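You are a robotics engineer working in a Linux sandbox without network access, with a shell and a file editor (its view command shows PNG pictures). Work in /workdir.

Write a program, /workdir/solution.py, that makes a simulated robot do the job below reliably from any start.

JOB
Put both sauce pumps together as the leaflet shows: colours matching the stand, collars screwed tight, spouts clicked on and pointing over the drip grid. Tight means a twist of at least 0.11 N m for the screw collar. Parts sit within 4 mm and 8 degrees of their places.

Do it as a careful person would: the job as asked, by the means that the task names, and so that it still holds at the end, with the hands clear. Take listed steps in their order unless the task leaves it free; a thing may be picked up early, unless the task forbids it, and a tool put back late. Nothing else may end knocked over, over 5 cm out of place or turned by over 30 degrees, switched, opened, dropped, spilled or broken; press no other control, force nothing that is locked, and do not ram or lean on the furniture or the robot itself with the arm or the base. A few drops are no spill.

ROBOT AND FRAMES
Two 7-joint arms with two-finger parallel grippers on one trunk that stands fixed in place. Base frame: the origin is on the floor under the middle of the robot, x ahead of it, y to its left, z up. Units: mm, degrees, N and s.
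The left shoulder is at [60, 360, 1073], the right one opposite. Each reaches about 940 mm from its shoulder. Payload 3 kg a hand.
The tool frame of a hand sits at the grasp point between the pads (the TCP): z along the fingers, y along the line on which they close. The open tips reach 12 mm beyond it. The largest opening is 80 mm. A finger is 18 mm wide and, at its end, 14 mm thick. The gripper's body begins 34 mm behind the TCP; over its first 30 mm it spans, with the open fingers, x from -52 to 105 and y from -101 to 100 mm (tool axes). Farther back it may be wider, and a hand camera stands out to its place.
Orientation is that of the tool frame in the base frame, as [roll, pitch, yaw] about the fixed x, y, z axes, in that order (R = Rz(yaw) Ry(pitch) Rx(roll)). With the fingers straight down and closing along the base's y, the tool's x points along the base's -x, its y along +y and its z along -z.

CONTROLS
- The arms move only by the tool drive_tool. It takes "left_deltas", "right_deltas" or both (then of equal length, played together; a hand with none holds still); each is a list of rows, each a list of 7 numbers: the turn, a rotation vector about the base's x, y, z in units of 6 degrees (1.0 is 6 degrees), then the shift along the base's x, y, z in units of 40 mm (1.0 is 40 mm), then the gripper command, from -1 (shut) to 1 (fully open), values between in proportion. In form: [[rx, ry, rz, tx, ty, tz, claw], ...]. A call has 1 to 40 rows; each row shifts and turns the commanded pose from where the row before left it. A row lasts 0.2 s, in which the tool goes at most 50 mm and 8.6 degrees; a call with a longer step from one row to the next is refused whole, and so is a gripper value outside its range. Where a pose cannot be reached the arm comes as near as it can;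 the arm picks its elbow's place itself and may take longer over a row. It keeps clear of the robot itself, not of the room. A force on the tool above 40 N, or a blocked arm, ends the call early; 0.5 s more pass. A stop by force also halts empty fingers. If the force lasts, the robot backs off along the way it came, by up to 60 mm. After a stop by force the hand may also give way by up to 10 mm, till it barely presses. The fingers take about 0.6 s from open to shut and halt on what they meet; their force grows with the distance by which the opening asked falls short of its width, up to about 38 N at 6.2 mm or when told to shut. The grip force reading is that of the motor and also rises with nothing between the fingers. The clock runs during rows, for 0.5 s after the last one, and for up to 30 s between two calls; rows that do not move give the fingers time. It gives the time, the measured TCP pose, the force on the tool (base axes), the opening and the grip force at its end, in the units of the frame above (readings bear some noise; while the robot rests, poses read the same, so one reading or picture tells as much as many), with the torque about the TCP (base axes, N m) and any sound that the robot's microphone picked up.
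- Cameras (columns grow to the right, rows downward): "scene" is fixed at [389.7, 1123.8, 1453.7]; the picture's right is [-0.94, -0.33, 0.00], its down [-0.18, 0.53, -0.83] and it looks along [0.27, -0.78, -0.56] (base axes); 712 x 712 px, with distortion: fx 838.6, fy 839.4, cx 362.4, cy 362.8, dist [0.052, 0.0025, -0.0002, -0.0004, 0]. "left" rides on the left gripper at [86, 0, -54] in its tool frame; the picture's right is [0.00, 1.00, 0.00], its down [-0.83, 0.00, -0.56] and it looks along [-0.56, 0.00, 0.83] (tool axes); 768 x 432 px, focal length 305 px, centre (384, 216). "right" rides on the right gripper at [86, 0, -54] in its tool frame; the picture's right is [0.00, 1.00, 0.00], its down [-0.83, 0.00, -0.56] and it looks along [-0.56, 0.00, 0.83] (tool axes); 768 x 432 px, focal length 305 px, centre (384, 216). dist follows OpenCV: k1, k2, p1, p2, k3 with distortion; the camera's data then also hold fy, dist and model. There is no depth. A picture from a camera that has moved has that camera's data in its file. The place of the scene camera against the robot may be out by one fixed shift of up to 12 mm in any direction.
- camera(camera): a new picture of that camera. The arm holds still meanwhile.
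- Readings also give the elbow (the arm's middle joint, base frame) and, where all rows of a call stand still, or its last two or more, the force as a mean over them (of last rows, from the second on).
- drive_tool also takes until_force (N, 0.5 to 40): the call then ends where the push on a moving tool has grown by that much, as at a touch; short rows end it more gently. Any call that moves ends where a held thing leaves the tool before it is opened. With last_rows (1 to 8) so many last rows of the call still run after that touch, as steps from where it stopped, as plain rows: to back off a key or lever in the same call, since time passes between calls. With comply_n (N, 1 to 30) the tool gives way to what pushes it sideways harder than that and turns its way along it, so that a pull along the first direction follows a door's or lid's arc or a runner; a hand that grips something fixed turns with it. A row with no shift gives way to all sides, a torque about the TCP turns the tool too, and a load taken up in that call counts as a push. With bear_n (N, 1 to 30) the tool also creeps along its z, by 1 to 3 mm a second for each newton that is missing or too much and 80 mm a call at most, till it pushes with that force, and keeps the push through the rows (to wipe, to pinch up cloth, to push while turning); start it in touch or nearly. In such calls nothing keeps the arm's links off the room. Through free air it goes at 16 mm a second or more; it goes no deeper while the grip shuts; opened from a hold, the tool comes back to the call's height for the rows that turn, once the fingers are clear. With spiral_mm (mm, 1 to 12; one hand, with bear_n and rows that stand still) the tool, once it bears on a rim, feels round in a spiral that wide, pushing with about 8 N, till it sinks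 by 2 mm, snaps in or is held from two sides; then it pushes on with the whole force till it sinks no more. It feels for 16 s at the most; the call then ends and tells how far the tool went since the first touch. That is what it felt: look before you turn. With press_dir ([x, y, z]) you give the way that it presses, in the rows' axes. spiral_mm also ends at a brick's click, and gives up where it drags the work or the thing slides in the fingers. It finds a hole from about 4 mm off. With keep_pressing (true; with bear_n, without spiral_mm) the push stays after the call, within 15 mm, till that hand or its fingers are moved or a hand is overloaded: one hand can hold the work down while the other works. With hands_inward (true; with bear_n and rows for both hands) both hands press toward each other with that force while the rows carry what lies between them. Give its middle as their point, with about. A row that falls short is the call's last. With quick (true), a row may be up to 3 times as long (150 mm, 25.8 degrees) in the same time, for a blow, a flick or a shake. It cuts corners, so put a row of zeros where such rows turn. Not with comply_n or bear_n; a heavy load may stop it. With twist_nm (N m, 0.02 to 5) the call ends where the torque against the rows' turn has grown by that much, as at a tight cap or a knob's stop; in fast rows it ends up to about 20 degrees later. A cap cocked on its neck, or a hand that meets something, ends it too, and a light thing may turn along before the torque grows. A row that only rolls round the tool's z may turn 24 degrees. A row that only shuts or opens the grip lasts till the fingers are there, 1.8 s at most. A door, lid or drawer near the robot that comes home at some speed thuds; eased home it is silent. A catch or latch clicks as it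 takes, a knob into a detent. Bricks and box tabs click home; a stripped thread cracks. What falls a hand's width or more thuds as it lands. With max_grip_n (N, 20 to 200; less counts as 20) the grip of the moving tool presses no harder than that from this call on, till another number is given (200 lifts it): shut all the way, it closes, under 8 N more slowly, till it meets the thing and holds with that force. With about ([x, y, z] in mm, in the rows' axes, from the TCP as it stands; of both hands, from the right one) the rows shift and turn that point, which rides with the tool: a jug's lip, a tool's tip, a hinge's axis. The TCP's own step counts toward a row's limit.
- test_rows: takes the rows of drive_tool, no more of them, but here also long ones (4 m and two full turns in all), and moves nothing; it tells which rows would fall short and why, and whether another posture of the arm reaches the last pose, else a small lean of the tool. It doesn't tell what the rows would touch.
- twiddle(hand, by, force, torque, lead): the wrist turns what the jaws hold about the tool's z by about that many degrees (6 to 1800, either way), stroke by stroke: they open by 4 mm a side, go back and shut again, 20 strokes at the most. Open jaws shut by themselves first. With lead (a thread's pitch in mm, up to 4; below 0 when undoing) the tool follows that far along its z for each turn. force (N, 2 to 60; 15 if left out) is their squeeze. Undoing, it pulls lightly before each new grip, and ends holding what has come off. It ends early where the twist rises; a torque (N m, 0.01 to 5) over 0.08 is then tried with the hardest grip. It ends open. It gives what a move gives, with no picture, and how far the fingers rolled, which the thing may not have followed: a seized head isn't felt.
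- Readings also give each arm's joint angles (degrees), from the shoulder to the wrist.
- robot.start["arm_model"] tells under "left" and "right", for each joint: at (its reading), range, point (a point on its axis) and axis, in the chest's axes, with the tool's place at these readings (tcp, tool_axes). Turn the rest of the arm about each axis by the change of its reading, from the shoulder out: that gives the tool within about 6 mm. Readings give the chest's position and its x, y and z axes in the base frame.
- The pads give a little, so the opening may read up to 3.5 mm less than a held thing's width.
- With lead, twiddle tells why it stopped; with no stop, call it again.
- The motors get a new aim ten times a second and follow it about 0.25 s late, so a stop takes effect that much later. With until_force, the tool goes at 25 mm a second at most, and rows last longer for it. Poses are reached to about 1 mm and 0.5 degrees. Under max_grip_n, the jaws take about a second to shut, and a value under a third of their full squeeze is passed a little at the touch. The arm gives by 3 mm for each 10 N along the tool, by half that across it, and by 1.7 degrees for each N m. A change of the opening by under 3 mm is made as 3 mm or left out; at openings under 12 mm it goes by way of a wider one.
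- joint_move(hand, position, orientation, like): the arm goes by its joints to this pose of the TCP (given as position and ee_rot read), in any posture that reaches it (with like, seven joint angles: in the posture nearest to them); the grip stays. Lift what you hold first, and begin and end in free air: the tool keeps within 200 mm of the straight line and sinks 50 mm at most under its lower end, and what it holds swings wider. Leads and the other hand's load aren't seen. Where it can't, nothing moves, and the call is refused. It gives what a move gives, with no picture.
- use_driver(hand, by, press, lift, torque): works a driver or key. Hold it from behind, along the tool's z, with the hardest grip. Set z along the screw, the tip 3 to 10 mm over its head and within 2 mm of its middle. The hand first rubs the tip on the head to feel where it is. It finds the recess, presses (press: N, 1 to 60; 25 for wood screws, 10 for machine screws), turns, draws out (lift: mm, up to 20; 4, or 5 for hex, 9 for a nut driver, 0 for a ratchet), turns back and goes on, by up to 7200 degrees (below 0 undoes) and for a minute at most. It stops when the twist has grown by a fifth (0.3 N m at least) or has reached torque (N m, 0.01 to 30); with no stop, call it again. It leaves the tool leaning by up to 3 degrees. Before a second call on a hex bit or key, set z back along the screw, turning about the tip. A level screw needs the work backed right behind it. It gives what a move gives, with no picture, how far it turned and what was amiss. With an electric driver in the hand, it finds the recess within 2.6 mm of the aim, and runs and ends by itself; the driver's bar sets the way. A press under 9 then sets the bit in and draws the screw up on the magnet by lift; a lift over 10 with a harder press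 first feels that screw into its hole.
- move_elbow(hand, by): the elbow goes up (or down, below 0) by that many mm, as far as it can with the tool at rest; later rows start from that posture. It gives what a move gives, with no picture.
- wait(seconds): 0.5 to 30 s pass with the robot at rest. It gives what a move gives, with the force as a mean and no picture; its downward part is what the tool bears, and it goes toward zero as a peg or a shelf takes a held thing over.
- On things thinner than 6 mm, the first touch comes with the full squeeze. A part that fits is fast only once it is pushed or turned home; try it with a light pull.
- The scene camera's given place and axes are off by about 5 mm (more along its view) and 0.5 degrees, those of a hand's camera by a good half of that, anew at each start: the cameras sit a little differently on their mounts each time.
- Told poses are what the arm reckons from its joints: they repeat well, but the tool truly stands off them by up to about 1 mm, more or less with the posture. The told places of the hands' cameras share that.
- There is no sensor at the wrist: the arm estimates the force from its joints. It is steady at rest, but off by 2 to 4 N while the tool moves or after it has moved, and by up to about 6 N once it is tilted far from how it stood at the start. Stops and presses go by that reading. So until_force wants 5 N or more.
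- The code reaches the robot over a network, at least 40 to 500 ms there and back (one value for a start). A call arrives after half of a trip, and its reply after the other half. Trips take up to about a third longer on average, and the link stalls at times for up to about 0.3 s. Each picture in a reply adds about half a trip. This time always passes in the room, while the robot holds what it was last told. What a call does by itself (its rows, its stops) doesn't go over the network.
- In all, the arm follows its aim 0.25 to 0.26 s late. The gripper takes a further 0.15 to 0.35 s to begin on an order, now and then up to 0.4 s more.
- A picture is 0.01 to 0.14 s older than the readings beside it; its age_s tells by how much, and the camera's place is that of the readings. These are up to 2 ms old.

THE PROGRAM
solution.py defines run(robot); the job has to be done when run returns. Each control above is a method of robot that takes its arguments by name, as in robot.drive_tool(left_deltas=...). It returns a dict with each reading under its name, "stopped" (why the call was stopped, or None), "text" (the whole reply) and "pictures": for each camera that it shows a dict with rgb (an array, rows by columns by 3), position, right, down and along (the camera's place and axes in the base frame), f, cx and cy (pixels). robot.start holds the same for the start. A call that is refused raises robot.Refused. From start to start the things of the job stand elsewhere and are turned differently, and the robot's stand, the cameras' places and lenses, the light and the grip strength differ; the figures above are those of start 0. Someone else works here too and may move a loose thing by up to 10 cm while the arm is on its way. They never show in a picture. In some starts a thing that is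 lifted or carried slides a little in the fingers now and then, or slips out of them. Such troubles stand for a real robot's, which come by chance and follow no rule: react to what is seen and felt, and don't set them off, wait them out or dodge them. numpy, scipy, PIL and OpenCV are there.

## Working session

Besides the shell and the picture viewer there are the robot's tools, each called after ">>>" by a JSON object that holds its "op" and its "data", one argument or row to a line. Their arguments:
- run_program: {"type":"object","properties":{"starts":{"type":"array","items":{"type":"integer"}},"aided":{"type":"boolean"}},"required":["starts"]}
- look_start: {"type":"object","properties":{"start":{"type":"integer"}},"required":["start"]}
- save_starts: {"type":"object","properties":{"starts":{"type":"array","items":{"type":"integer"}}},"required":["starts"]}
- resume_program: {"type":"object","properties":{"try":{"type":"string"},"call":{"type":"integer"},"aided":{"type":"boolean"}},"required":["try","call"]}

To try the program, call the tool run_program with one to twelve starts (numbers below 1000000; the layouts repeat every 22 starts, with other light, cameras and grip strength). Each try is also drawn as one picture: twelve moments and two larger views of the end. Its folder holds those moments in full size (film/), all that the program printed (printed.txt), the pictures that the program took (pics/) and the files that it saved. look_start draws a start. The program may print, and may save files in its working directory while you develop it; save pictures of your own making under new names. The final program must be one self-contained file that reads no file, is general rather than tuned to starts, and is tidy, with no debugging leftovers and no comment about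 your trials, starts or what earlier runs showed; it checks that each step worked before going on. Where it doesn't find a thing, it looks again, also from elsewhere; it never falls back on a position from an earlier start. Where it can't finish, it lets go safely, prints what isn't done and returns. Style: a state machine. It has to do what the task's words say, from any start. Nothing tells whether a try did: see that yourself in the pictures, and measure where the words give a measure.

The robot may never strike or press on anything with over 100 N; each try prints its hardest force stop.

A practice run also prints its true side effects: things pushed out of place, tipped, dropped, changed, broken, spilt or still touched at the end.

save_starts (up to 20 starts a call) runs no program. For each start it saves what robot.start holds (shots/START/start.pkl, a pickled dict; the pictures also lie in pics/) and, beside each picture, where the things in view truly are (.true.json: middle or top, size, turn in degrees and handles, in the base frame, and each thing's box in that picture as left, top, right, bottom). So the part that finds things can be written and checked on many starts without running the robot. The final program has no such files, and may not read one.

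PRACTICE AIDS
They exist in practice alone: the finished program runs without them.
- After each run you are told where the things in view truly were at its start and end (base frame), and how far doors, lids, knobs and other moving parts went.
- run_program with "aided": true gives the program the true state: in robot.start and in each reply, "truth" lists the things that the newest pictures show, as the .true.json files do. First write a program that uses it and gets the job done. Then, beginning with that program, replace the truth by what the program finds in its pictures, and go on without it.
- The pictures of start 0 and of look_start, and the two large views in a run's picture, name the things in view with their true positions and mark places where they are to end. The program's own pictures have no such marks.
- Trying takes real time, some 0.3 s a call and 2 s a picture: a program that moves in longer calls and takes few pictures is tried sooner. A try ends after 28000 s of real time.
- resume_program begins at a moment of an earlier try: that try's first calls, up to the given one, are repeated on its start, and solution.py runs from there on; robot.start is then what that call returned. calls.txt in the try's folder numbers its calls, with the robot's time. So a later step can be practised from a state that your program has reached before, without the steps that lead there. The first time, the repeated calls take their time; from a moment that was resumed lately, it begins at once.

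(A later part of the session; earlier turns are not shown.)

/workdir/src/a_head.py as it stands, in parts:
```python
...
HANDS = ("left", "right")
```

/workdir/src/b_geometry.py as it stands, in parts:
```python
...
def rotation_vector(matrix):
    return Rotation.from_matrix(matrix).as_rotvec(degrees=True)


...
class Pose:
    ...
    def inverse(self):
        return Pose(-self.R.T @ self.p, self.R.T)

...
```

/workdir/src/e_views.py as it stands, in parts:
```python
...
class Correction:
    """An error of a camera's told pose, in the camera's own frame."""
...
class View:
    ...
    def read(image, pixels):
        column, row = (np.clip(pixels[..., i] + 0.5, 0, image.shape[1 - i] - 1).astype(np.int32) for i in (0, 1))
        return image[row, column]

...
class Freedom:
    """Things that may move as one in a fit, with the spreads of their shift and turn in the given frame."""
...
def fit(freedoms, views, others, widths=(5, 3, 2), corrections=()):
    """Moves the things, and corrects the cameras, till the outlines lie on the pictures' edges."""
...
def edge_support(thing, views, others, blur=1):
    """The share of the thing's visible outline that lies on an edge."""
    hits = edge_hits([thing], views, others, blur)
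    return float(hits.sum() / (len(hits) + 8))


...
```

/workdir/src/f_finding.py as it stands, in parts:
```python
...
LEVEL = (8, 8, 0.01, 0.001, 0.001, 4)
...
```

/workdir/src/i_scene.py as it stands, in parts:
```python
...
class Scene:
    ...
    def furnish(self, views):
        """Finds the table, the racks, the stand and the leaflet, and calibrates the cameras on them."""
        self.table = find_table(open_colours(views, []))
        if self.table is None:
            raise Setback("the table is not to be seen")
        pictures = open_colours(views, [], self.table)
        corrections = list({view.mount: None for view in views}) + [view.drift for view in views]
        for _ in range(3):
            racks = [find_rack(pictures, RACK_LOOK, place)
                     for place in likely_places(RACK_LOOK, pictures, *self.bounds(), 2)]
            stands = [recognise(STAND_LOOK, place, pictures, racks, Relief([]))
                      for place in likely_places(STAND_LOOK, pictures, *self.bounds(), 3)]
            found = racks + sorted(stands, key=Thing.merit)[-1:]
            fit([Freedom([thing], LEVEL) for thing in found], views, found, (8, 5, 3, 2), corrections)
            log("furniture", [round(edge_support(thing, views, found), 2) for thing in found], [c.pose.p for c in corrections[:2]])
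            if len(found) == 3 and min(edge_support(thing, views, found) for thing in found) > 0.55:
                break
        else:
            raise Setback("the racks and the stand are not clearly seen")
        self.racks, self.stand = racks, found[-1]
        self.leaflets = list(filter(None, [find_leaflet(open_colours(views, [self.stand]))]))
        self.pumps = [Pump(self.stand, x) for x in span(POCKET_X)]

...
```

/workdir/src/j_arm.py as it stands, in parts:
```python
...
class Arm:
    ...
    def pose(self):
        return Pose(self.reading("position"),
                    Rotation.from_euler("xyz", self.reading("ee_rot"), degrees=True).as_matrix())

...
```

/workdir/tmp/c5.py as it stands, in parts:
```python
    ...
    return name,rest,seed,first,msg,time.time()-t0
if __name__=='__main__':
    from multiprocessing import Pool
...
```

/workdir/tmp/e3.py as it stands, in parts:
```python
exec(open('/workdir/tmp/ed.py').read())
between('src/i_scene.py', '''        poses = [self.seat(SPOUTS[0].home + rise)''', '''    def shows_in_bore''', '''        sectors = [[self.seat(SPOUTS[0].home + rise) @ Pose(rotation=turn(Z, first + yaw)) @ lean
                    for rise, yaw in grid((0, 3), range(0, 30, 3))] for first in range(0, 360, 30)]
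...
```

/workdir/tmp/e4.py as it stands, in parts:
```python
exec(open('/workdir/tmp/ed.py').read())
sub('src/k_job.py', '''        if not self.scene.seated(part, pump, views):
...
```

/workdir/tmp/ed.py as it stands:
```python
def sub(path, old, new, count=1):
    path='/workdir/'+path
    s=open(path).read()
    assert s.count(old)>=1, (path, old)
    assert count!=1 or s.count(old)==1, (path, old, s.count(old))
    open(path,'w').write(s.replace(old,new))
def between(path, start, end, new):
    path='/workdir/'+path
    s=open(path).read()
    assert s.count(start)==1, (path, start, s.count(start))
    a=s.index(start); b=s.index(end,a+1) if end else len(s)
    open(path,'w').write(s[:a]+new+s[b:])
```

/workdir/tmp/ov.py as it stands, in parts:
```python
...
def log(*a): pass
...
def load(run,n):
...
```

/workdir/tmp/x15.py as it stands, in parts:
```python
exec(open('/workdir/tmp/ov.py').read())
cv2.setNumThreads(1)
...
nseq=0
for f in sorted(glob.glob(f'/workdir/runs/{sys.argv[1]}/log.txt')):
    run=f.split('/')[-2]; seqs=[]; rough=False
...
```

```bash
cd /workdir && cat src/k_job.py
```

```text
# --------------------------------------------------------------------------
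# The job, as a state machine: each state is a method that returns the next
# --------------------------------------------------------------------------

SURVEY_HEIGHT = TABLE + 260
SURVEY = {"right": [(620, 100, 0), (620, -100, 0), (620, -300, 0), (770, -250, 0), (740, 0, 0), (700, 80, -90),
                    (750, -100, -90), (750, -290, 90), (740, -60, 90), (760, -120, 180)],
          "left": [(620, 700, 0), (770, 620, 0), (770, 380, 0), (620, 480, 0), (620, 240, 0), (750, 320, 90),
                   (720, 90, 90), (760, 330, -90), (750, 700, -90), (790, 500, 180), (790, 230, 180)]}
BACK_OFF, EMPTY_GAP = 25, 3
AIM_OFFSETS = ((0, 0), (0, 0), (1.6, 0), (-1.6, 0), (0, 1.6), (0, -1.6))
TIGHTENING_HEIGHT, THREAD_PITCH, TIGHTENING_TORQUE = 139, 3, 0.2
LONGEST_STROKE, MOST_TURNS = 120, 5
PRESS_STEP, CLICK_FORCE = 3, 32
MOST_SETBACKS = 14


def backed_off(tool):
    return tool.shifted(-BACK_OFF * tool.axis)


class Job:
    def __init__(self, robot):
        self.arms = {hand: Arm(robot, hand) for hand in HANDS}
        self.arm = self.arms["left"]
        self.scene = Scene()
        self.steps = [(kind, index) for step in LEAFLET_STEPS for index, kind in enumerate(step)] + [(SPOUTS[0], 0)]
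        self.hints, self.stand_lost = {}, False
        self.transfer = None
        self.shunned, self.counts = [], collections.Counter()

    def run(self):
        state = self.survey
        while state:
            if self.counts["setbacks"] > MOST_SETBACKS:
                state = self.give_up
            log("STATE", state.__name__, self.steps[0][0].name if self.steps else "")
            try:
                state = state()
            except Setback as setback:
                print("Setback:", setback)
                log("SETBACK", setback)
                self.counts["setbacks"] += 1
                state = self.recover

    # ----- looking

    @property
    def kind(self):
        return self.steps[0][0]

    @property
    def pump(self):
        return self.scene.pumps[self.steps[0][1]]

    def surroundings(self, without=None):
        return Surroundings(self.scene.things(without))

    def use(self, hand):
        """Makes the hand the working one, with the other out of its way."""
        if self.arm.hand != hand:
            self.arm.park(self.surroundings())
        self.arm = self.arms[hand]

    def views_from(self, poses):
        surroundings, views = self.surroundings(), []
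        for pose in poses:
            self.arm.travel(pose, surroundings)
            if self.arm.opening < WIDE_OPEN and not self.arm.load:
                self.arm.grip(WIDE_OPEN)
            views.append(self.arm.look())
        return views

    def sweep(self):
        """Pictures of the whole table, from stations that shift a little after each setback."""
        views = []
        shift = RANDOM.uniform(-30, 10, 3) * min(self.counts["setbacks"], 1)
        for hand, stations in SURVEY.items():
            self.use(hand)
            views += self.views_from(Pose(shift + (x, y, SURVEY_HEIGHT), turn(Z, yaw) @ DOWN) for x, y, yaw in stations)
        return views

    def look_at(self, target, distance, count, overhead=False):
        if not self.arm.load:
            self.use(nearest_hand(target))
        poses = viewpoints(self.arm, target, distance, count, self.surroundings(), overhead)
        return self.views_from(poses)

    def search_near(self, kind, places):
        for place in places:
            if self.scene.missing(kind):
                self.scene.find(kind, self.look_at(np.append(place[:2], MAT), 290, 4), place)

    def watch_stand(self, views):
        if not self.scene.track(views, [self.arm.load.part] if self.arm.load else []):
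            self.stand_lost = True
            raise Setback("the stand is no longer where it was")

    def lose(self, part, reason, *places):
        """Forgets where a part is, so that it will be sought near the places and its last one."""
        self.scene.forget(part)
        self.hints[part.kind] = [*places, part.middle]
        raise Setback(f"the {part.kind.name} {reason}")

    def doubt(self, part):
        self.counts["doubts"] = (self.counts["doubts"] + 1) % 3
        if not self.counts["doubts"]:
            self.lose(part, "is not in its place")
        raise Setback(f"the {part.kind.name} is not clearly seen in its place")

    # ----- holding

    def grasp(self, part, grip, tool, opening):
        """Comes down on a part, correcting the aim by two pictures, and closes the fingers on it."""
        arm, surroundings = self.arm, self.surroundings(without=part)

        def aim():
            if not self.scene.refine(part, views):
                self.lose(part, "is no longer where it was")
            return surroundings.lifted(part.pose @ grip.pose, opening, grip.slack)

        part.pose = tool @ grip.pose.inverse()
        views = self.views_from([tool.shifted(hover_rise(part.kind, part.pose) * Z)])
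        tool, arm.opening = aim(), opening
        arm.move(backed_off(tool).shifted(22 * Z))
        views.append(arm.look())
        tool = aim()
        if not (arm.approach(backed_off(tool)) and arm.approach(tool.shifted(-6 * tool.axis)) and arm.approach(tool)):
            self.miss(part, opening, "could not be reached")
        arm.grip(0, 200 if part.kind in (COLLARS, *SPOUTS) else 25)
        log("closed", arm.gap, grip.width)
        if arm.gap < EMPTY_GAP or not (grip.rough or -4.5 < arm.gap - grip.width < 2.5):
            self.miss(part, opening, "was not gripped as planned")
        self.scene.forget(part)
        arm.load = Load(part, grip, arm.pose, arm.gap)

    def miss(self, part, opening, reason):
        self.shunned.append((self.arm.hand, self.arm.pose.R))
        self.withdraw(opening)
        self.lose(part, reason)

    def withdraw(self, opening):
        self.arm.grip(max(opening, self.arm.gap + 6))
        self.arm.load = None
        self.arm.move(backed_off(self.arm.pose), step=6)
        self.arm.slide(25 * Z)

    def set_down(self):
        self.arm.lower([-200 * Z])
        self.withdraw(self.arm.gap + 12)

    def feel_load(self):
        """Checks by the fingers' gap that the part is still held. One lost over its pump may have fallen into place."""
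        arm, load, part = self.arm, self.arm.load, self.arm.load.part
        last, part.pose = part.middle, arm.pose @ load.held
        if arm.slipped or abs(arm.gap - load.gap) > 2:
            arm.slide(np.zeros(3))
            arm.slipped = False
        load.unsure |= abs(arm.gap - load.gap) > 5
        if arm.gap < EMPTY_GAP:
            arm.load = None
            if part.kind is self.kind and np.linalg.norm((last - self.pump.seat(0).p)[:2]) < 20:
                part.pose = self.upright(part.pose, self.pump.seat(part.kind.release))
                self.pump.parts[part.kind] = part
                raise Setback(f"the {part.kind.name} slipped out of the fingers over its pump")
            legs = round(np.linalg.norm((part.middle - last)[:2]) / 200)
            self.lose(part, "slipped out of the fingers", *np.linspace(last, part.middle, legs + 1)[:-1])

    def see_load(self):
        """Takes a picture and follows in it how the part sits between the fingers."""
        self.feel_load()
        load, view = self.arm.load, self.arm.look()
        if not (load.unsure or load.part.kind is BALLS):
            load.follow(view, self.scene.things())
        load.part.pose = view.tool @ load.held
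        log("load", load.part, view.gap, view)
        return view

    def cheapest(self, choices):
        """Of several holds, the one that the working hand makes most easily, if it can make any."""
        possible = [holds for holds in choices if np.isfinite(holds.cost(self.arm.hand))]
        return min(possible, key=lambda holds: holds.cost(self.arm.hand), default=None)

    def upright(self, pose, target):
        """The pose at the target's place that stands upright and fits the pump, and is nearest to the given one."""
        rotation = align(pose.axis, Z) @ pose.R
        if self.kind.period:
            fold = 360 / self.kind.period
            rotation = turn(Z, wrap(fold * (heading(target.R[:, 0]) - heading(rotation[:, 0]))) / fold) @ rotation
        return Pose(target.p, rotation)

    def draw_out(self, reason):
        """Lifts the held part straight off its pump. The touch may have turned any but a jar between the pads."""
        foot = (self.arm.pose @ self.arm.load.held).p[2]
        self.arm.load.unsure |= self.kind not in JARS
        self.counts["misses"] += 1
        self.arm.slide(max(self.pump.seat(self.kind.entry + 30).p[2] - foot, 20) * Z, step=8)
        raise Setback(f"the {self.kind.name} {reason}")

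    def click_on(self, spout):
        """Presses the held spout down till its catch snaps, and takes the push off again."""
        arm, pressed = self.arm, 0
        for _ in range(14):
            if arm.snaps or arm.reading("contact_force")[2] > CLICK_FORCE:
                break
            pressed = pressed + PRESS_STEP if arm.slide(-PRESS_STEP * Z, step=1.5) else 0
            log("pressed", pressed, arm.pose.p, arm.reading("contact_force"), arm.snaps, arm.reply["stopped"])
        arm.slide(pressed * Z, step=4)
        spout.fast = arm.snaps > 0

    # ----- states

    def survey(self):
        views = self.sweep()
        self.scene.furnish(views)
        for kind in SEARCH_ORDER:
            doubtful = self.scene.find(kind, views)
            if self.scene.missing(kind):
                self.hints[kind] = doubtful
        return self.choose

    def search(self):
        """Seeks missing parts near the likely places, else over the whole table."""
        kind, places = self.hints.popitem()
        self.search_near(kind, places)
        if self.scene.missing(kind):
            self.counts["setbacks"] += 2
            self.search_near(kind, self.scene.find(kind, self.sweep()))
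        return self.choose

    def seek_stand(self):
        if not self.scene.find_stand(self.look_at(self.scene.stand.middle, 340, 4)):
            raise Setback("the stand is not to be seen")
        self.stand_lost = False
        return self.recover

    def choose(self):
        scene = self.scene
        if self.hints:
            return self.search
        if not self.steps:
            return self.finish
        if self.kind in self.pump.parts:
            return self.inspect_bore if self.kind.hidden else self.inspect
        parts = [part for part in scene.loose if part.kind is self.kind]
        if not parts:
            self.pump.parts[self.kind] = Part(self.kind, self.pump.seat(self.kind.release))
            raise Setback(f"no {self.kind.name} is to be found on the table; one may sit on the pump")
        self.transfer = scene.next_transfer(parts, self.pump, self.shunned)
        if self.transfer is None:
            self.lose(parts[0], "can't be taken where it lies")
        log("plan", self.transfer.part, self.transfer.hand, self.transfer.cost, self.transfer.grip.pose.p, angle_between(-self.transfer.grip.pose.axis, Z), angle_between(-self.transfer.tool.axis, Z), self.transfer.grip.rough and "ROUGH", self.transfer.opening, self.transfer.stopover and self.transfer.stopover.p)
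        return self.pick

    def pick(self):
        _, part, hand, grip, tool, opening, stopover = self.transfer
        self.use(hand)
        self.grasp(part, grip, tool, opening)
        self.see_load()
        rise = hover_rise(part.kind, part.pose)
        for shift, step in ((12, 6), (rise - 12, 18)):
            self.arm.slide(shift * Z, step=step)
            self.feel_load()
        return self.put_aside if stopover else self.fit_part

    def put_aside(self):
        arm, load, part, surroundings = self.arm, self.arm.load, self.transfer.part, self.surroundings()
        self.counts["setbacks"] += 0.5
        planned, self.transfer = self.transfer.stopover, self.transfer._replace(stopover=None)

        def best_of(poses):
            return self.cheapest([Holds(part.kind, [load.grip], pose, surroundings) for pose in poses if pose])

        holds = best_of([planned]) or best_of(stopovers(part, rests_for(part, False), surroundings, self.scene.table))
        unsure = load.unsure or not holds or self.counts["carries"]
        holds = holds or best_of(stopovers(part, [part.pose.R], surroundings, self.scene.table))
        if not holds:
            raise Setback(f"the {part.kind.name} can't be put down anywhere")
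        tool, opening = holds.choice(arm.hand)
        rest = tool @ load.held
        arm.travel(tool.shifted(hover_rise(part.kind, rest) * Z), surroundings)
        for height in (30, 6):
            self.see_load()
            if not arm.approach(rest.shifted(height * Z) @ load.held.inverse()):
                break
        else:
            arm.slide(-14 * Z, step=3, until_force=TOUCH_FORCE)
        self.feel_load()
        log("put down", part.pose.p - rest.p, arm.reading("contact_force"), arm.reply["stopped"])
        self.withdraw(opening)
        if unsure:
            self.hints[part.kind] = [part.middle]
        else:
            part.settle(self.scene.ground())
            self.scene.loose.append(part)
        return self.choose

    def fit_part(self):
        arm, load, part, kind, pump = self.arm, self.arm.load, self.transfer.part, self.kind, self.pump
        surroundings = self.surroundings()
        holds = self.cheapest(seatings(kind, [load.grip], pump.seat(kind.release), surroundings))
        if load.unsure or not holds:
            return self.put_aside
        tool, opening = holds.choice(arm.hand)
        swivel = pump.seat(kind.release).inverse() @ holds.pose
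        aside = turn(Z, heading(tool.R[:, 1]) - 90)[:, :2] @ AIM_OFFSETS[self.counts["misses"] % len(AIM_OFFSETS)]
        arm.travel(tool.shifted(hover_rise(kind, holds.pose) * Z), surroundings)
        for height in (28, 10, 3):
            self.watch_stand([self.see_load()])
            if load.unsure:
                raise Setback(f"the {kind.name} has turned between the fingers")
            target = self.upright(part.pose, pump.mouth(kind.entry + height).shifted(aside) @ swivel)
            target = target @ load.held.inverse()
            if not arm.approach(target) and arm.pose.p[2] > target.p[2] + 4:
                self.draw_out("met something on its way in")
        self.feel_load()
        arm.snaps = 0
        arm.lower(np.diff(pump.way_in(kind), axis=0))
        self.feel_load()
        short = part.pose.p[2] - pump.seat(kind.release).p[2]
        log("inserted", short, arm.reading("contact_force"), arm.reply["stopped"])
        if short > (8 if kind in JARS else 2.5):
            self.draw_out("did not go in")
        if kind in SPOUTS:
            self.click_on(part)
        self.withdraw(opening)
        pump.parts[kind] = part
        return self.choose

    def inspect_bore(self):
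        kind, pump = self.kind, self.pump
        views = self.look_at(top_of(pump.parts[BARRELS]), 125 + 10 * self.counts["doubts"], 1, overhead=True)
        self.watch_stand(views)
        if not any(pump.shows_in_bore(kind, view) for view in views):
            self.doubt(pump.parts[kind])
        return self.advance

    def inspect(self):
        kind, pump = self.kind, self.pump
        part = pump.parts[kind]
        views = self.look_at(top_of(part), 170, 2 + self.counts["doubts"])
        self.watch_stand(views)
        checked = [pump.parts[BARRELS], part] if kind is COLLARS else [part]
        if not all(self.scene.seated(each, pump, views) for each in checked):
            self.doubt(part)
        if kind is COLLARS and not (part.fast and pump.height_of(part) < kind.home + 3):
            return self.tighten
        tries = self.counts["adjustments"]
        if kind in SPOUTS and (abs(pump.spout_error(part)) > 3 + tries or not (part.fast or tries)):
            return self.adjust_spout
        return self.advance

    def tighten(self):
        """Screws the collar down till the twist rises; one that has jammed high up is first undone.

        A leaning hand makes short strokes, as long ones would lever the barrel out of its jar."""
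        pump, collar, place = self.pump, self.pump.parts[COLLARS], self.pump.seat(TIGHTENING_HEIGHT).p
        self.counts["setbacks"] += 2
        self.use(nearest_hand(place))
        arm, tool = self.arm, upright_tool(self.arm.hand, place)
        self.watch_stand(self.views_from([tool.shifted(-55 * tool.axis)]))
        stroke = LONGEST_STROKE / max(round(angle_between(tool.axis, -Z)), 1)
        undoing = int(collar.fast) * (1 + (COLLARS.release - pump.height_of(collar)) / THREAD_PITCH)
        collar.fast = False
        for degrees in [-stroke] * round(undoing * 360 / stroke) + [stroke] * round(MOST_TURNS * 360 / stroke):
            arm.opening = 52
            if not arm.approach(Pose(pump.seat(TIGHTENING_HEIGHT).p, tool.R @ turn(Z, -degrees / 2))):
                raise Setback("the collar could not be reached")
            torque = TIGHTENING_TORQUE if degrees > 0 else 2 * TIGHTENING_TORQUE
            collar.fast = arm.twiddle(degrees, torque, THREAD_PITCH) and degrees > 0
            log("twiddle", arm.pose.p - place, angle_between(arm.pose.axis, -Z), arm.joints, arm.gap, [line for line in arm.reply["text"].split("\n") if not line.startswith(("left", "right", "chest", "clock"))])
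            if collar.fast:
                break
        self.withdraw(52)
        collar.pose, pump.parts[PLUNGERS].pose = pump.seat(COLLARS.home), pump.seat(PLUNGERS.home)
        return self.inspect

    def adjust_spout(self):
        """Takes the spout on its pump again, turns it toward the drip grid and presses it if it has not clicked."""
        pump, spout = self.pump, self.pump.parts[self.kind]
        self.counts["adjustments"] += 1
        self.counts["setbacks"] += 1
        self.use(nearest_hand(top_of(spout)))
        arm, by = self.arm, float(np.clip(pump.spout_error(spout), -95, 95))
        tool = turning_grip(arm.hand, spout.pose, by)
        self.watch_stand(self.views_from([tool.shifted(-55 * tool.axis)]))
        arm.opening = 46
        if not arm.approach(Pose(spout.pose(SPOUT_GRIP_HEIGHT * Z), tool.R)):
            raise Setback(f"the {self.kind.name} could not be reached")
        arm.grip(0, 200)
        arm.slide(np.zeros(3), -by * arm.pose.axis)
        spout.pose = spout.pose.turned(turn(Z, by), spout.pose.p)
        arm.snaps = int(spout.fast)
        self.click_on(spout)
        self.withdraw(46)
        return self.inspect

    def advance(self):
        self.steps.pop(0)
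        self.shunned.clear()
        self.counts.clear()
        return self.choose

    def recover(self):
        if self.arm.load:
            self.feel_load()
        if self.stand_lost:
            return self.seek_stand
        if self.arm.load:
            self.counts["carries"] += 1
            due = self.transfer.part.kind is self.kind and self.counts["carries"] % 4
            return self.fit_part if due else self.put_aside
        return self.choose if self.scene.stand else self.survey

    def give_up(self):
        """Puts down what is held, on free ground if that can be reached, and tells what is left to do."""
        for let_go in (self.put_aside, self.set_down):
            with contextlib.suppress(Setback):
                if self.arm.load:
                    let_go()
        with contextlib.suppress(Setback):
            self.arm.park(self.surroundings())
        left = dict.fromkeys(f"{kind.name} ({PUMP_NAMES[index]} pump)" for kind, index in self.steps)
        print("Not done:", ", ".join(left) or "parking the arms")

    def finish(self):
        self.arm.park(self.surroundings())
        print("Both pumps are put together.")


def run(robot):
    Job(robot).run()
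```

```bash
cd /workdir && cat tmp/ov.py; grep -h "furniture" runs/02[456]_*/log.txt | head -50; grep -n "furniture" runs/026_start248/log.txt
```

```text
"""offline access to the overlays' pickles"""
import sys,glob,pickle,re,types,os
os.environ['OMP_NUM_THREADS']='1'; os.environ['OPENBLAS_NUM_THREADS']='1'
src=''.join(open(f).read() for f in sorted(glob.glob('/workdir/src/*.py')))
def log(*a): pass
exec(compile(src,'src','exec'))
np.set_printoptions(precision=1,suppress=True,linewidth=200)
KINDS={k.name:k for k in SEARCH_ORDER}
def load(run,n):
    d=pickle.load(open(f'/workdir/runs/{run}/ov/{int(n):03d}.pkl','rb'))
    rgb=cv2.imdecode(d['rgb'],1)[...,::-1]
    told,tool=Pose(*d['told']),Pose(*d['tool'])
    pic=dict(rgb=rgb,f=d['f'],cx=d['c'][0]+.5,cy=d['c'][1]+.5,position=told.p,right=told.R[:,0],down=told.R[:,1],along=told.R[:,2])
    m=Correction([3,3,5,.3,.3,.3]); m.pose=Pose(*d['mount'])
    v=View(pic,m,tool.inverse()@told,d['gap']); v.rgb=rgb; v.truth=d['truth']; v.held=d['held'] and Pose(*d['held']); v.table=d['table']
    things=[]
    for name,p,R in d['things']:
        things.append(Part(KINDS[name],Pose(p,R)) if name in KINDS else Thing(dict(stand=STAND,leaflet=LEAFLET,rack0=RACKS[0],rack1=RACKS[1])[name],Pose(p,R)))
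    return v,things
def crop(v,point,half=30,size=150,things=(),others=()):
    u=v.project(np.array(point,float)); s=size/(2*half)
    M=np.array([[s,0,size/2-s*u[0]],[0,s,size/2-s*u[1]]],float)
    im=cv2.warpAffine(np.ascontiguousarray(v.rgb[...,::-1]),M,(size,size),flags=cv2.INTER_CUBIC)
    for t,col in zip(things,[(255,255,0),(0,0,255),(0,255,0)]*5):
        e=t.pose(t.shape.outline(t.pose.local(v.camera.p))[:,:3]); e=e[v.visible(e,[o for o in others if o is not t])]
        for q in v.project(e)@M[:,:2].T+M[:,2]: cv2.circle(im,(int(q[0]+.5),int(q[1]+.5)),0,col,-1)
    return im
def sheet(ims,cols,labels=None):
    ims=list(ims)
    for im,l in zip(ims,labels or []): cv2.putText(im,str(l),(2,11),0,0.38,(0,255,255),1)
    while len(ims)%cols: ims.append(ims[0]*0)
    cv2.imwrite('/workdir/tmp/m.png',np.vstack([np.hstack(ims[i:i+cols]) for i in range(0,len(ims),cols)]))
def lines(pattern,runs):
    for f in sorted(glob.glob(f'/workdir/runs/{runs}/log.txt')):
        for l in open(f):
            if re.search(pattern,l): yield f.split('/')[-2],l,[int(x) for x in re.findall(r'<(\d+)>',l)]
def vec(l,key='@'): return np.array(re.search(re.escape(key)+r'\[([^\]]*)\]',l).group(1).split(),float)
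def nearest(things,p,name=None): return min((t for t in things if isinstance(t,Part) and (name is None or t.kind.name==name)),key=lambda t:np.linalg.norm(t.middle-p))
import json
def raw(run,call,gap=80):
    """the view taken by that call"""
    calls=[int(l.split()[0]) for l in open(f'/workdir/runs/{run}/calls.txt') if l.split()[-1]=='camera']
    files=sorted(glob.glob(f'/workdir/runs/{run}/pics/*.png'),key=lambda f:int(os.path.basename(f).split('_')[0]))[3:]
    f=files[calls.index(call)]; hand=f.split('_')[-1][:-4]; pic=json.load(open(f[:-3]+'json')); pic['rgb']=cv2.imread(f)[...,::-1]
    for o in sorted(glob.glob(f'/workdir/runs/{run}/ov/*.pkl')):
        if hand in files[int(os.path.basename(o)[:3])-1]: break
    d=pickle.load(open(o,'rb')); m=Correction([3,3,5,.3,.3,.3]); m.pose=Pose(*d['mount'])
    v=View(pic,m,Pose(*d['tool']).inverse()@Pose(*d['told']),gap); v.rgb=pic['rgb']; return v
def cams(run,a,b): return [c for c in (int(l.split()[0]) for l in open(f'/workdir/runs/{run}/calls.txt') if l.split()[-1]=='camera') if a<c<=b]
def scene_of(run,n):
    v,things=load(run,n); sc=Scene(); sc.table=v.table
    sc.racks=[t for t in things if t.shape in RACKS]; sc.leaflets=[t for t in things if t.shape is LEAFLET]; sc.stand=[t for t in things if t.shape is STAND][0]
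    sc.pumps=[Pump(sc.stand,x) for x in span(POCKET_X)]
    for t in things[:-1] if v.held else things:
        if isinstance(t,Part):
            q=sc.stand.pose.local(t.pose.p); on=[p for p in sc.pumps if np.hypot(q[0]-p.x,q[1]-POCKET_Y)<9]
            if on: on[0].parts[t.kind]=t
            else: sc.loose.append(t)
    return sc
66 #44 furniture [0.76, 0.79, 0.78] [array([-1. ,  1.3, -6.4]), array([ 0.6, -1.5, -2.9])]
65 #44 furniture [0.77, 0.79, 0.8] [array([ 3.9, -0. , -3.2]), array([ 2.3, -1.8, -4. ])]
67 #44 furniture [0.78, 0.79, 0.78] [array([-1.3,  1.4, -0.3]), array([1.3, 0.8, 3. ])]
66 #44 furniture [0.78, 0.74, 0.8] [array([-0.3,  2.7,  0.3]), array([ 1.5, -3.6, -0.3])]
61 #44 furniture [0.8, 0.77, 0.8] [array([ 0.6, -2.7,  2.9]), array([2. , 0.8, 0.5])]
66 #44 furniture [0.74, 0.8, 0.76] [array([ 0.4, -1.1, -8. ]), array([2.3, 1.9, 2.2])]
71 #44 furniture [0.79, 0.77, 0.84] [array([ 1.2, -2.6, -4.7]), array([ 0.4, -0.5, -4.2])]
64 #44 furniture [0.77, 0.71, 0.77] [array([ 1.2,  2.2, -2.3]), array([-0.3, -2.1, -1.8])]
74 #44 furniture [0.77, 0.7, 0.77] [array([1.5, 1.2, 4.5]), array([-1.8,  0.3, -0.2])]
60 #44 furniture [0.76, 0.72, 0.76] [array([ 0. , -0.1, -8.7]), array([ 1.9, -1.9, -1.7])]
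66 #44 furniture [0.24, 0.78, 0.72] [array([-3.8,  3.8, -2.4]), array([ 0.8,  0.1, -1.2])]
66 #44 furniture [0.71, 0.8, 0.78] [array([ -2. ,   3.5, -10.6]), array([ 1.4,  0.1, -1.3])]
60 #44 furniture [0.76, 0.76, 0.76] [array([-2. ,  2.3,  6.1]), array([ 0.8, -0.4, -0.6])]
64 #44 furniture [0.79, 0.76, 0.81] [array([-0.8, -0.2, -1.5]), array([ 1.8,  3.7, -1.5])]
60 #44 furniture [0.77, 0.74, 0.79] [array([  2.1,  -1.6, -10.1]), array([ 2.1,  0.3, -0.8])]
61 #44 furniture [0.79, 0.76, 0.38] [array([-1.1,  3.6,  0.5]), array([-0.2, -3.9, -2.7])]
61 #44 furniture [0.81, 0.79, 0.85] [array([-1.4,  3.8,  1. ]), array([-0.2, -5. , -2.9])]
59 #44 furniture [0.77, 0.77, 0.82] [array([-1.7, -0.9, -1.3]), array([1.2, 0.1, 0.3])]
66 #44 furniture [0.79, 0.75, 0.76] [array([ 2.1, -1.7, -5.7]), array([ 0.4, -0.6, -1.5])]
64 #44 furniture [0.82, 0.76, 0.84] [array([-0.2,  1. , -2.8]), array([ 2.5, -0.9, -6.3])]
74 #44 furniture [0.81, 0.76, 0.83] [array([ 0.3,  4.8, -3.1]), array([0.4, 1.4, 0.4])]
62 #44 furniture [0.8, 0.8, 0.83] [array([4.7, 1.4, 2.2]), array([ 1.6, -0.4, -1.1])]
71 #44 furniture [0.75, 0.76, 0.78] [array([ 0.8,  3.8, -5.5]), array([-0.7, -0.6,  6.1])]
71 #44 furniture [0.78, 0.75, 0.78] [array([0.9, 2.7, 1.7]), array([-0.9,  0.5, -1.7])]
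67 #44 furniture [0.75, 0.8, 0.78] [array([ 3.4, -2.9, -3. ]), array([ 0.8,  3.7, -0.5])]
77 #44 furniture [0.76, 0.78, 0.79] [array([ 3.3,  2.4, -3.8]), array([-3.5,  0.5, -1.4])]
68 #44 furniture [0.77, 0.79, 0.79] [array([ 2.9, -0.6, -2.8]), array([0.2, 1.5, 3.2])]
77 #44 furniture [0.79, 0.76, 0.8] [array([ 3.8,  1. , -4.9]), array([-1.2,  0.1, -2.6])]
68 #44 furniture [0.82, 0.79, 0.84] [array([-1.8,  3.9, -3.6]), array([ 1.1, -1.1, -4.6])]
65 #44 furniture [0.79, 0.8, 0.8] [array([-0.7,  2.7,  0.8]), array([-2.4, -0.2, -7.8])]
63 #44 furniture [0.71, 0.62, 0.63] [array([ 0.5, -1.6,  1.7]), array([ 2.4,  2.7, -2.2])]
60 #44 furniture [0.78, 0.76, 0.81] [array([ 0.2,  1.4, -3.7]), array([-0.2, -1.6,  4.1])]
79 #44 furniture [0.78, 0.77, 0.82] [array([-0.3,  2. ,  1.5]), array([-1.5, -2.3, -2.1])]
63 #44 furniture [0.77, 0.76, 0.8] [array([-0.4,  1.5,  1.5]), array([-2.9,  0.2, -0.3])]
65 #44 furniture [0.76, 0.78, 0.81] [array([3.2, 1.8, 5.1]), array([-1.6,  4.3,  1.1])]
59 #44 furniture [0.79, 0.76, 0.82] [array([-0.4,  0.2, -1.3]), array([-0.2, -0.5,  4.5])]
64 #44 furniture [0.74, 0.75, 0.8] [array([-1.9, -0.2, -4.8]), array([ 2.2, -1.1, -2.3])]
62 #44 furniture [0.78, 0.76, 0.81] [array([ 2.9,  0. , -1.6]), array([ 0.3, -2.8, -4.7])]
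25:63 #44 furniture [0.71, 0.62, 0.63] [array([ 0.5, -1.6,  1.7]), array([ 2.4,  2.7, -2.2])]
```

```bash
cd /workdir && cat > tmp/z1.py <<'E'
# furnish replay: z1.py RUNGLOB reps
exec(open('/workdir/tmp/ov.py').read())
import time
cv2.setNumThreads(1)
def survey_views(run):
    mounts={h:Correction([3,3,5,.3,.3,.3]) for h in HANDS}
    files=sorted(glob.glob(f'/workdir/runs/{run}/pics/*.png'),key=lambda f:int(os.path.basename(f).split('_')[0]))[3:]
    d=pickle.load(open(sorted(glob.glob(f'/workdir/runs/{run}/ov/*.pkl'))[0],'rb')); cit=Pose(*d['tool']).inverse()@Pose(*d['told'])
    V=[]
    for g in files[:21]:
        pic=json.load(open(g[:-3]+'json')); pic['rgb']=cv2.imread(g)[...,::-1]; V.append(View(pic,mounts[g.split('_')[-1][:-4]],cit,80)); V[-1].rgb=pic['rgb']
    return V,mounts
if __name__=='__main__':
  for f in sorted(glob.glob(f'/workdir/runs/{sys.argv[1]}/log.txt')):
    run=f.split('/')[-2]
    for rep in range(int(sys.argv[2])):
        V,mounts=survey_views(run); t0=time.time()
        sc=Scene(); sc.furnish(V)
        found=sc.racks+[sc.stand]; corrections=list(mounts.values())+[v.drift for v in V]
        def show(tag): print(run,tag,[round(edge_support(t,V,found),2) for t in found],[ (m.pose.p,np.round(rotation_vector(m.pose.R),2).tolist()) for m in mounts.values()],sc.stand.pose.p,round(time.time()-t0),flush=True)
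        show('first')
        for k in range(int(sys.argv[3])):
            fit([Freedom([t],LEVEL) for t in found],V,found,(8,5,3,2),corrections); show(k)
E
python tmp/z1.py 026_start248 2 4; cat src/j_arm.py
```

```text
026_start248 first [0.75, 0.75, 0.79] [(array([ 1.9,  4.7, -0.5]), [-0.43, -0.1, -0.33]), (array([ 0.2, -1.7,  1.6]), [0.35, -0.12, -0.19])] [787.2 174.5 740. ] 8
026_start248 0 [0.76, 0.76, 0.8] [(array([ 1.9,  4.8, -0.7]), [-0.42, -0.1, -0.34]), (array([ 0.2, -1.6,  1.5]), [0.36, -0.13, -0.17])] [787.4 174.5 740. ] 9
026_start248 1 [0.76, 0.76, 0.8] [(array([ 1.9,  4.8, -0.8]), [-0.41, -0.09, -0.35]), (array([ 0.1, -1.6,  1.4]), [0.36, -0.13, -0.17])] [787.4 174.4 740. ] 9
026_start248 2 [0.76, 0.76, 0.8] [(array([ 1.9,  4.8, -0.9]), [-0.41, -0.09, -0.35]), (array([ 0.1, -1.6,  1.4]), [0.36, -0.13, -0.17])] [787.4 174.4 740. ] 10
026_start248 3 [0.76, 0.76, 0.8] [(array([ 1.9,  4.8, -0.9]), [-0.41, -0.09, -0.35]), (array([ 0.1, -1.7,  1.4]), [0.36, -0.13, -0.17])] [787.4 174.4 740. ] 10
026_start248 first [0.71, 0.61, 0.66] [(array([ 2.6,  2.5, -2.3]), [-0.41, -0.25, 0.01]), (array([ 0.9, -1.6,  1.7]), [0.36, -0.24, 0.0])] [788.6 174.7 740. ] 4
026_start248 0 [0.75, 0.75, 0.79] [(array([ 2. ,  4.6, -0.7]), [-0.43, -0.11, -0.3]), (array([ 0.2, -1.7,  1.5]), [0.35, -0.14, -0.18])] [787.3 174.5 740. ] 5
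026_start248 1 [0.76, 0.76, 0.8] [(array([ 1.9,  4.8, -0.7]), [-0.42, -0.09, -0.34]), (array([ 0.2, -1.6,  1.4]), [0.36, -0.13, -0.17])] [787.4 174.4 740. ] 5
026_start248 2 [0.76, 0.76, 0.8] [(array([ 1.9,  4.8, -0.8]), [-0.41, -0.08, -0.34]), (array([ 0.1, -1.7,  1.4]), [0.36, -0.13, -0.17])] [787.4 174.4 740. ] 6
026_start248 3 [0.76, 0.76, 0.8] [(array([ 1.9,  4.8, -0.9]), [-0.41, -0.08, -0.35]), (array([ 0.1, -1.7,  1.4]), [0.35, -0.13, -0.17])] [787.4 174.4 740. ] 6


# --------------------------------------------------------------------------
# One arm with its gripper and camera
# --------------------------------------------------------------------------

TOUCH_FORCE = 6
PARKING = {"left": Pose((430, 650, 1030), turn(Z, 30) @ DOWN), "right": Pose((430, -650, 1030), turn(Z, -30) @ DOWN)}


class Arm:
    def __init__(self, robot, hand):
        self.robot, self.hand, self.reply = robot, hand, robot.start
        self.camera_in_tool = self.pose.inverse() @ camera_pose(robot.start["pictures"][hand])
        self.mount = Correction([3, 3, 5, 0.3, 0.3, 0.3])
        self.opening, self.load, self.snaps, self.slipped = WIDE_OPEN, None, 0, False

    def reading(self, name):
        return np.array(self.reply[f"{self.hand}_{name}"], float)

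    @property
    def pose(self):
        return Pose(self.reading("position"),
                    Rotation.from_euler("xyz", self.reading("ee_rot"), degrees=True).as_matrix())

    @property
    def joints(self):
        return self.reading("joint angles")

    @property
    def gap(self):
        return float(self.reading("finger_gap"))

    def call(self, control, **arguments):
        """Gives an order; tells whether it ran to its end."""
        try:
            self.reply = control(**arguments)
        except self.robot.Refused as refusal:
            raise Refusal(f"the {self.hand} arm refused an order: {refusal}") from refusal
        self.snaps += "snap" in self.reply["text"]
        self.slipped |= "held thing left" in self.reply["text"]
        return not self.reply["stopped"]

    def look(self):
        picture = self.robot.camera(camera=self.hand)["pictures"][self.hand]
        return View(picture, self.mount, self.camera_in_tool, self.gap)

    def slide(self, shift, spin=np.zeros(3), step=12, **options):
        count = int(np.clip(np.ceil(max(np.linalg.norm(shift) / step, np.linalg.norm(spin) / 4)), 1, 40))
        row = np.r_[spin / count / 6, shift / count / 40, self.opening / 40 - 1].tolist()
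        return self.call(self.robot.drive_tool, **{f"{self.hand}_deltas": [row] * count}, **options)

    def move(self, target, **options):
        start = self.pose
        return self.slide(target.p - start.p, rotation_vector(target.R @ start.R.T), **options)

    def approach(self, target):
        """Moves slowly, stopping at a touch; tells whether the target was reached."""
        for _ in range(2):
            self.move(target, step=5, until_force=TOUCH_FORCE)
            log("  approach", self.pose.p - target.p, self.reading("contact_force"), self.reply["stopped"])
            if np.linalg.norm(self.pose.p - target.p) < 2:
                return True
        return False

    def lower(self, shifts):
        """Goes down by the shifts in turn. One touch may be a graze; the second ends the way."""
        touches = 0
        for shift in shifts:
            while touches < 2:
                height = self.pose.p[2]
                if self.slide(shift, step=4, until_force=TOUCH_FORCE):
                    break
                log("  touch", self.pose.p, self.reading("contact_force"))
                touches += 1
                shift = shift * max(1 - (self.pose.p[2] - height) / shift[2], 0.1)

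    def grip(self, opening, force=25):
        self.opening = min(opening, WIDE_OPEN)
        self.slide(np.zeros(3), max_grip_n=force)

    def twiddle(self, degrees, torque, pitch):
        """Turns what lies between the fingers; tells whether the twist rose to the torque."""
        self.call(self.robot.twiddle, hand=self.hand, by=degrees, force=20, torque=torque,
                  lead=float(np.sign(degrees)) * pitch)
        return "torque asked" in self.reply["text"]

    def within_reach(self, pose):
        """The pose, drawn toward the shoulder as far as it takes, and the joint angles for it."""
        inward = unit((SHOULDERS[self.hand] - pose.p) * (1, 1, 0))
        for pull in range(0, 200, 10):
            joints = posture(self.hand, pose.shifted(pull * inward))
            if joints is not None:
                return pose.shifted(pull * inward), joints
        raise Setback(f"the {self.hand} arm does not reach that far")

    def swing(self, goal, splits=3):
        """Goes to the joint angles, in shorter legs where the arm refuses the whole way."""
        _, _, _, (place,), (rotation,) = forward(self.hand, goal[None])
        angles = Rotation.from_matrix(rotation).as_euler("xyz", degrees=True)
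        try:
            return self.call(self.robot.joint_move, hand=self.hand, position=place.tolist(),
                             orientation=angles.tolist(), like=goal.tolist())
        except Refusal:
            log("  refused", splits, self.joints, goal)
            if not splits:
                raise
        return self.swing((self.joints + goal) / 2, splits - 1) and self.swing(goal, splits - 1)

    def travel(self, target, surroundings):
        """Goes to the target over the top of all things."""
        carried = [self.load.held(self.load.part.shape.corners)] if self.load else []
        points = np.vstack([finger_points(self.gap), PALM] + carried)
        level, arrived = CRUISE, True
        for _ in range(10):
            lows = [pose(points)[:, 2].min() for pose in (self.pose, target)]
            if lows[0] < level - 5:
                arrived = self.move(self.within_reach(self.pose.shifted((level - lows[0]) * Z))[0], step=20)
            _, joints = self.within_reach(target.shifted(max(level - lows[1], 0) * Z))
            room = surroundings.path_room(self.hand, self.joints, joints, points)
            if room > 10 or not arrived:
                break
            level = max(level, min(lows)) + 16 - room
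        else:
            raise Setback(f"the {self.hand} arm finds no free way")
        arrived = arrived and self.swing(joints)
        log("  travel", self.hand, self.pose.p, level, self.joints, np.abs(self.joints - joints).max(), self.reply["stopped"])
        if arrived and np.linalg.norm(self.pose.p - target.p) > 4:
            arrived = self.move(target)
        if not arrived:
            raise Setback(f"the {self.hand} arm was stopped on its way")

    def park(self, surroundings):
        if np.linalg.norm(self.pose.p - PARKING[self.hand].p) > 20:
            self.travel(PARKING[self.hand], surroundings)
```

```bash
cd /workdir && python - <<'E'
exec(open('tmp/ed.py').read())
sub('src/i_scene.py',"fit([Freedom([thing], LEVEL) for thing in found], views, found, (8, 5, 3, 2), corrections)","fit([Freedom([thing], LEVEL) for thing in found], views, found, 3 * (8, 5, 3, 2), corrections)")
E
grep -n "^LEVEL" src/*.py
cat > tmp/z2.py <<'E'
import sys
__name__='x'
exec(open('/workdir/tmp/z1.py').read())
runs=[f.split('/')[-2] for f in sorted(glob.glob(f'/workdir/runs/{sys.argv[1]}/log.txt'))][int(sys.argv[2])::2]
for run in runs:
    res=[]
    for rep in range(2):
        V,mounts=survey_views(run); t0=time.time()
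        sc=Scene(); sc.furnish(V)
        found=sc.racks+[sc.stand]; corrections=list(mounts.values())+[v.drift for v in V]
        s=[round(edge_support(t,V,found),2) for t in found]; a=np.r_[[m.pose.p for m in mounts.values()]]
        fit([Freedom([t],LEVEL) for t in found],V,found,(8,5,3,2),corrections)
        b=np.r_[[m.pose.p for m in mounts.values()]]
        res.append((s,round(np.abs(a-b).max(),2),a))
    print(run,res[0][:2],res[1][:2],'rep diff',round(np.abs(res[0][2]-res[1][2]).max(),2),flush=True)
E
(python tmp/z2.py '02[456]_*' 0 > tmp/z2a.txt 2>&1 &) ; python tmp/z2.py '02[456]_*' 1 > tmp/z2b.txt 2>&1; sleep 10; cat tmp/z2a.txt tmp/z2b.txt
```

```text
src/f_finding.py:9:LEVEL = (8, 8, 0.01, 0.001, 0.001, 4)
024_start220 ([0.76, 0.79, 0.78], np.float64(0.19)) ([0.76, 0.79, 0.78], np.float64(0.19)) rep diff 0.01
024_start222 ([0.78, 0.79, 0.79], np.float64(0.27)) ([0.78, 0.79, 0.79], np.float64(0.27)) rep diff 0.01
024_start224 ([0.8, 0.77, 0.81], np.float64(0.17)) ([0.8, 0.77, 0.81], np.float64(0.18)) rep diff 0.01
024_start226 ([0.79, 0.77, 0.84], np.float64(0.28)) ([0.79, 0.77, 0.84], np.float64(0.29)) rep diff 0.01
024_start228 ([0.76, 0.7, 0.77], np.float64(0.23)) ([0.76, 0.7, 0.77], np.float64(0.23)) rep diff 0.02
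024_start230 ([0.76, 0.79, 0.8], np.float64(0.82)) ([0.74, 0.79, 0.8], np.float64(0.48)) rep diff 0.31
025_start232 ([0.79, 0.76, 0.81], np.float64(0.31)) ([0.79, 0.76, 0.81], np.float64(0.05)) rep diff 0.4
025_start234 ([0.81, 0.79, 0.84], np.float64(0.33)) ([0.81, 0.79, 0.84], np.float64(0.33)) rep diff 0.02
025_start236 ([0.79, 0.79, 0.81], np.float64(0.2)) ([0.79, 0.79, 0.81], np.float64(0.2)) rep diff 0.01
025_start238 ([0.81, 0.77, 0.83], np.float64(0.23)) ([0.81, 0.77, 0.83], np.float64(0.24)) rep diff 0.06
025_start240 ([0.75, 0.76, 0.78], np.float64(0.17)) ([0.75, 0.76, 0.78], np.float64(0.16)) rep diff 0.01
025_start242 ([0.76, 0.8, 0.78], np.float64(0.29)) ([0.76, 0.8, 0.78], np.float64(0.3)) rep diff 0.02
026_start244 ([0.77, 0.8, 0.79], np.float64(0.24)) ([0.77, 0.8, 0.79], np.float64(0.23)) rep diff 0.02
026_start246 ([0.82, 0.79, 0.84], np.float64(0.32)) ([0.82, 0.79, 0.84], np.float64(0.32)) rep diff 0.01
026_start248 ([0.75, 0.75, 0.8], np.float64(0.38)) ([0.75, 0.75, 0.8], np.float64(0.38)) rep diff 0.01
026_start250 ([0.78, 0.77, 0.83], np.float64(0.36)) ([0.78, 0.77, 0.83], np.float64(0.15)) rep diff 0.3
026_start252 ([0.78, 0.79, 0.81], np.float64(0.42)) ([0.78, 0.78, 0.81], np.float64(0.45)) rep diff 0.1
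026_start282 ([0.74, 0.76, 0.8], np.float64(0.32)) ([0.75, 0.76, 0.8], np.float64(0.17)) rep diff 0.26
024_start221 ([0.77, 0.79, 0.8], np.float64(0.3)) ([0.77, 0.79, 0.8], np.float64(0.3)) rep diff 0.01
024_start223 ([0.78, 0.74, 0.8], np.float64(0.2)) ([0.78, 0.74, 0.8], np.float64(0.19)) rep diff 0.01
024_start225 ([0.8, 0.74, 0.77], np.float64(0.1)) ([0.73, 0.8, 0.77], np.float64(0.2)) rep diff 0.16
024_start227 ([0.78, 0.71, 0.77], np.float64(0.06)) ([0.77, 0.71, 0.77], np.float64(0.14)) rep diff 0.1
024_start229 ([0.78, 0.77, 0.82], np.float64(0.37)) ([0.78, 0.77, 0.82], np.float64(0.38)) rep diff 0.02
024_start231 ([0.77, 0.76, 0.79], np.float64(0.35)) ([0.77, 0.76, 0.79], np.float64(0.35)) rep diff 0.01
025_start233 ([0.77, 0.75, 0.79], np.float64(0.38)) ([0.77, 0.75, 0.79], np.float64(0.38)) rep diff 0.01
025_start235 ([0.77, 0.77, 0.82], np.float64(0.34)) ([0.77, 0.77, 0.82], np.float64(0.34)) rep diff 0.0
025_start237 ([0.82, 0.76, 0.84], np.float64(0.09)) ([0.82, 0.76, 0.84], np.float64(0.08)) rep diff 0.08
025_start239 ([0.8, 0.8, 0.84], np.float64(0.29)) ([0.8, 0.8, 0.84], np.float64(0.28)) rep diff 0.02
025_start241 ([0.8, 0.75, 0.78], np.float64(0.1)) ([0.79, 0.75, 0.78], np.float64(0.23)) rep diff 0.22
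025_start243 ([0.76, 0.78, 0.79], np.float64(0.23)) ([0.76, 0.78, 0.79], np.float64(0.22)) rep diff 0.01
026_start245 ([0.78, 0.76, 0.81], np.float64(0.31)) ([0.79, 0.76, 0.81], np.float64(0.32)) rep diff 0.01
026_start247 ([0.79, 0.8, 0.8], np.float64(0.31)) ([0.79, 0.8, 0.81], np.float64(0.31)) rep diff 0.01
026_start249 ([0.78, 0.76, 0.81], np.float64(0.28)) ([0.78, 0.76, 0.81], np.float64(0.28)) rep diff 0.01
026_start251 ([0.77, 0.76, 0.8], np.float64(0.21)) ([0.77, 0.76, 0.8], np.float64(0.2)) rep diff 0.03
026_start260 ([0.79, 0.76, 0.83], np.float64(0.24)) ([0.79, 0.76, 0.83], np.float64(0.25)) rep diff 0.01
026_start304 ([0.78, 0.76, 0.81], np.float64(0.14)) ([0.78, 0.76, 0.81], np.float64(0.13)) rep diff 0.01
```

```bash
cd /workdir && cat build.py && ls drops.txt 2>&1; python build.py final && wc -l solution.py && awk 'length>120' solution.py | wc -l; grep -n "log(\|open(\|truth\|pickle\|import " solution.py; python -m pyflakes solution.py 2>&1 | head; python -c "
import time;t=time.time();import solution;print('import',time.time()-t)"; grep -n "#" solution.py | grep -v "# ---" | head -40
```

```text
import glob,sys,re
src=''.join(open(f).read() for f in sorted(glob.glob('/workdir/src/*.py')))
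if 'final' in sys.argv:
    src=''.join(l for l in src.splitlines(True) if not re.match(r'\s*log\(',l))
else:
    src="import os; os.environ['OMP_NUM_THREADS']='1'; os.environ['OPENBLAS_NUM_THREADS']='1'\n"+src+open('/workdir/dev.py').read()
compile(src,'solution.py','exec'); open('/workdir/solution.py','w').write(src); print(len(src.splitlines()),'lines')
ls: cannot access 'drops.txt': No such file or directory
2224 lines
2224 solution.py
0
2:import collections
3:import contextlib
4:import itertools
6:import cv2
7:import numpy as np
8:from scipy import ndimage
9:from scipy.spatial.transform import Rotation
368:    return np.log(r / g), np.log(g / b), g
1452:            return np.exp(2 * np.log(tones.mean(1)).mean())
python3.13: No module named pyflakes
import 0.5167186260223389
16:# Poses and convex solids
242:# The things' shapes (mm; the origin is at the foot, z runs up the axis)
286:# The arms' kinematics
359:# Pictures, and fitting the things' outlines to them
584:# Finding things by their colours
910:# The gripper's bulk, and how each kind of part is held, rested and fitted
1071:# Planning grips, stopovers and viewpoints
1298:# What the robot knows of the table
1672:# One arm with its gripper and camera
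1803:# The job, as a state machine: each state is a method that returns the next
```

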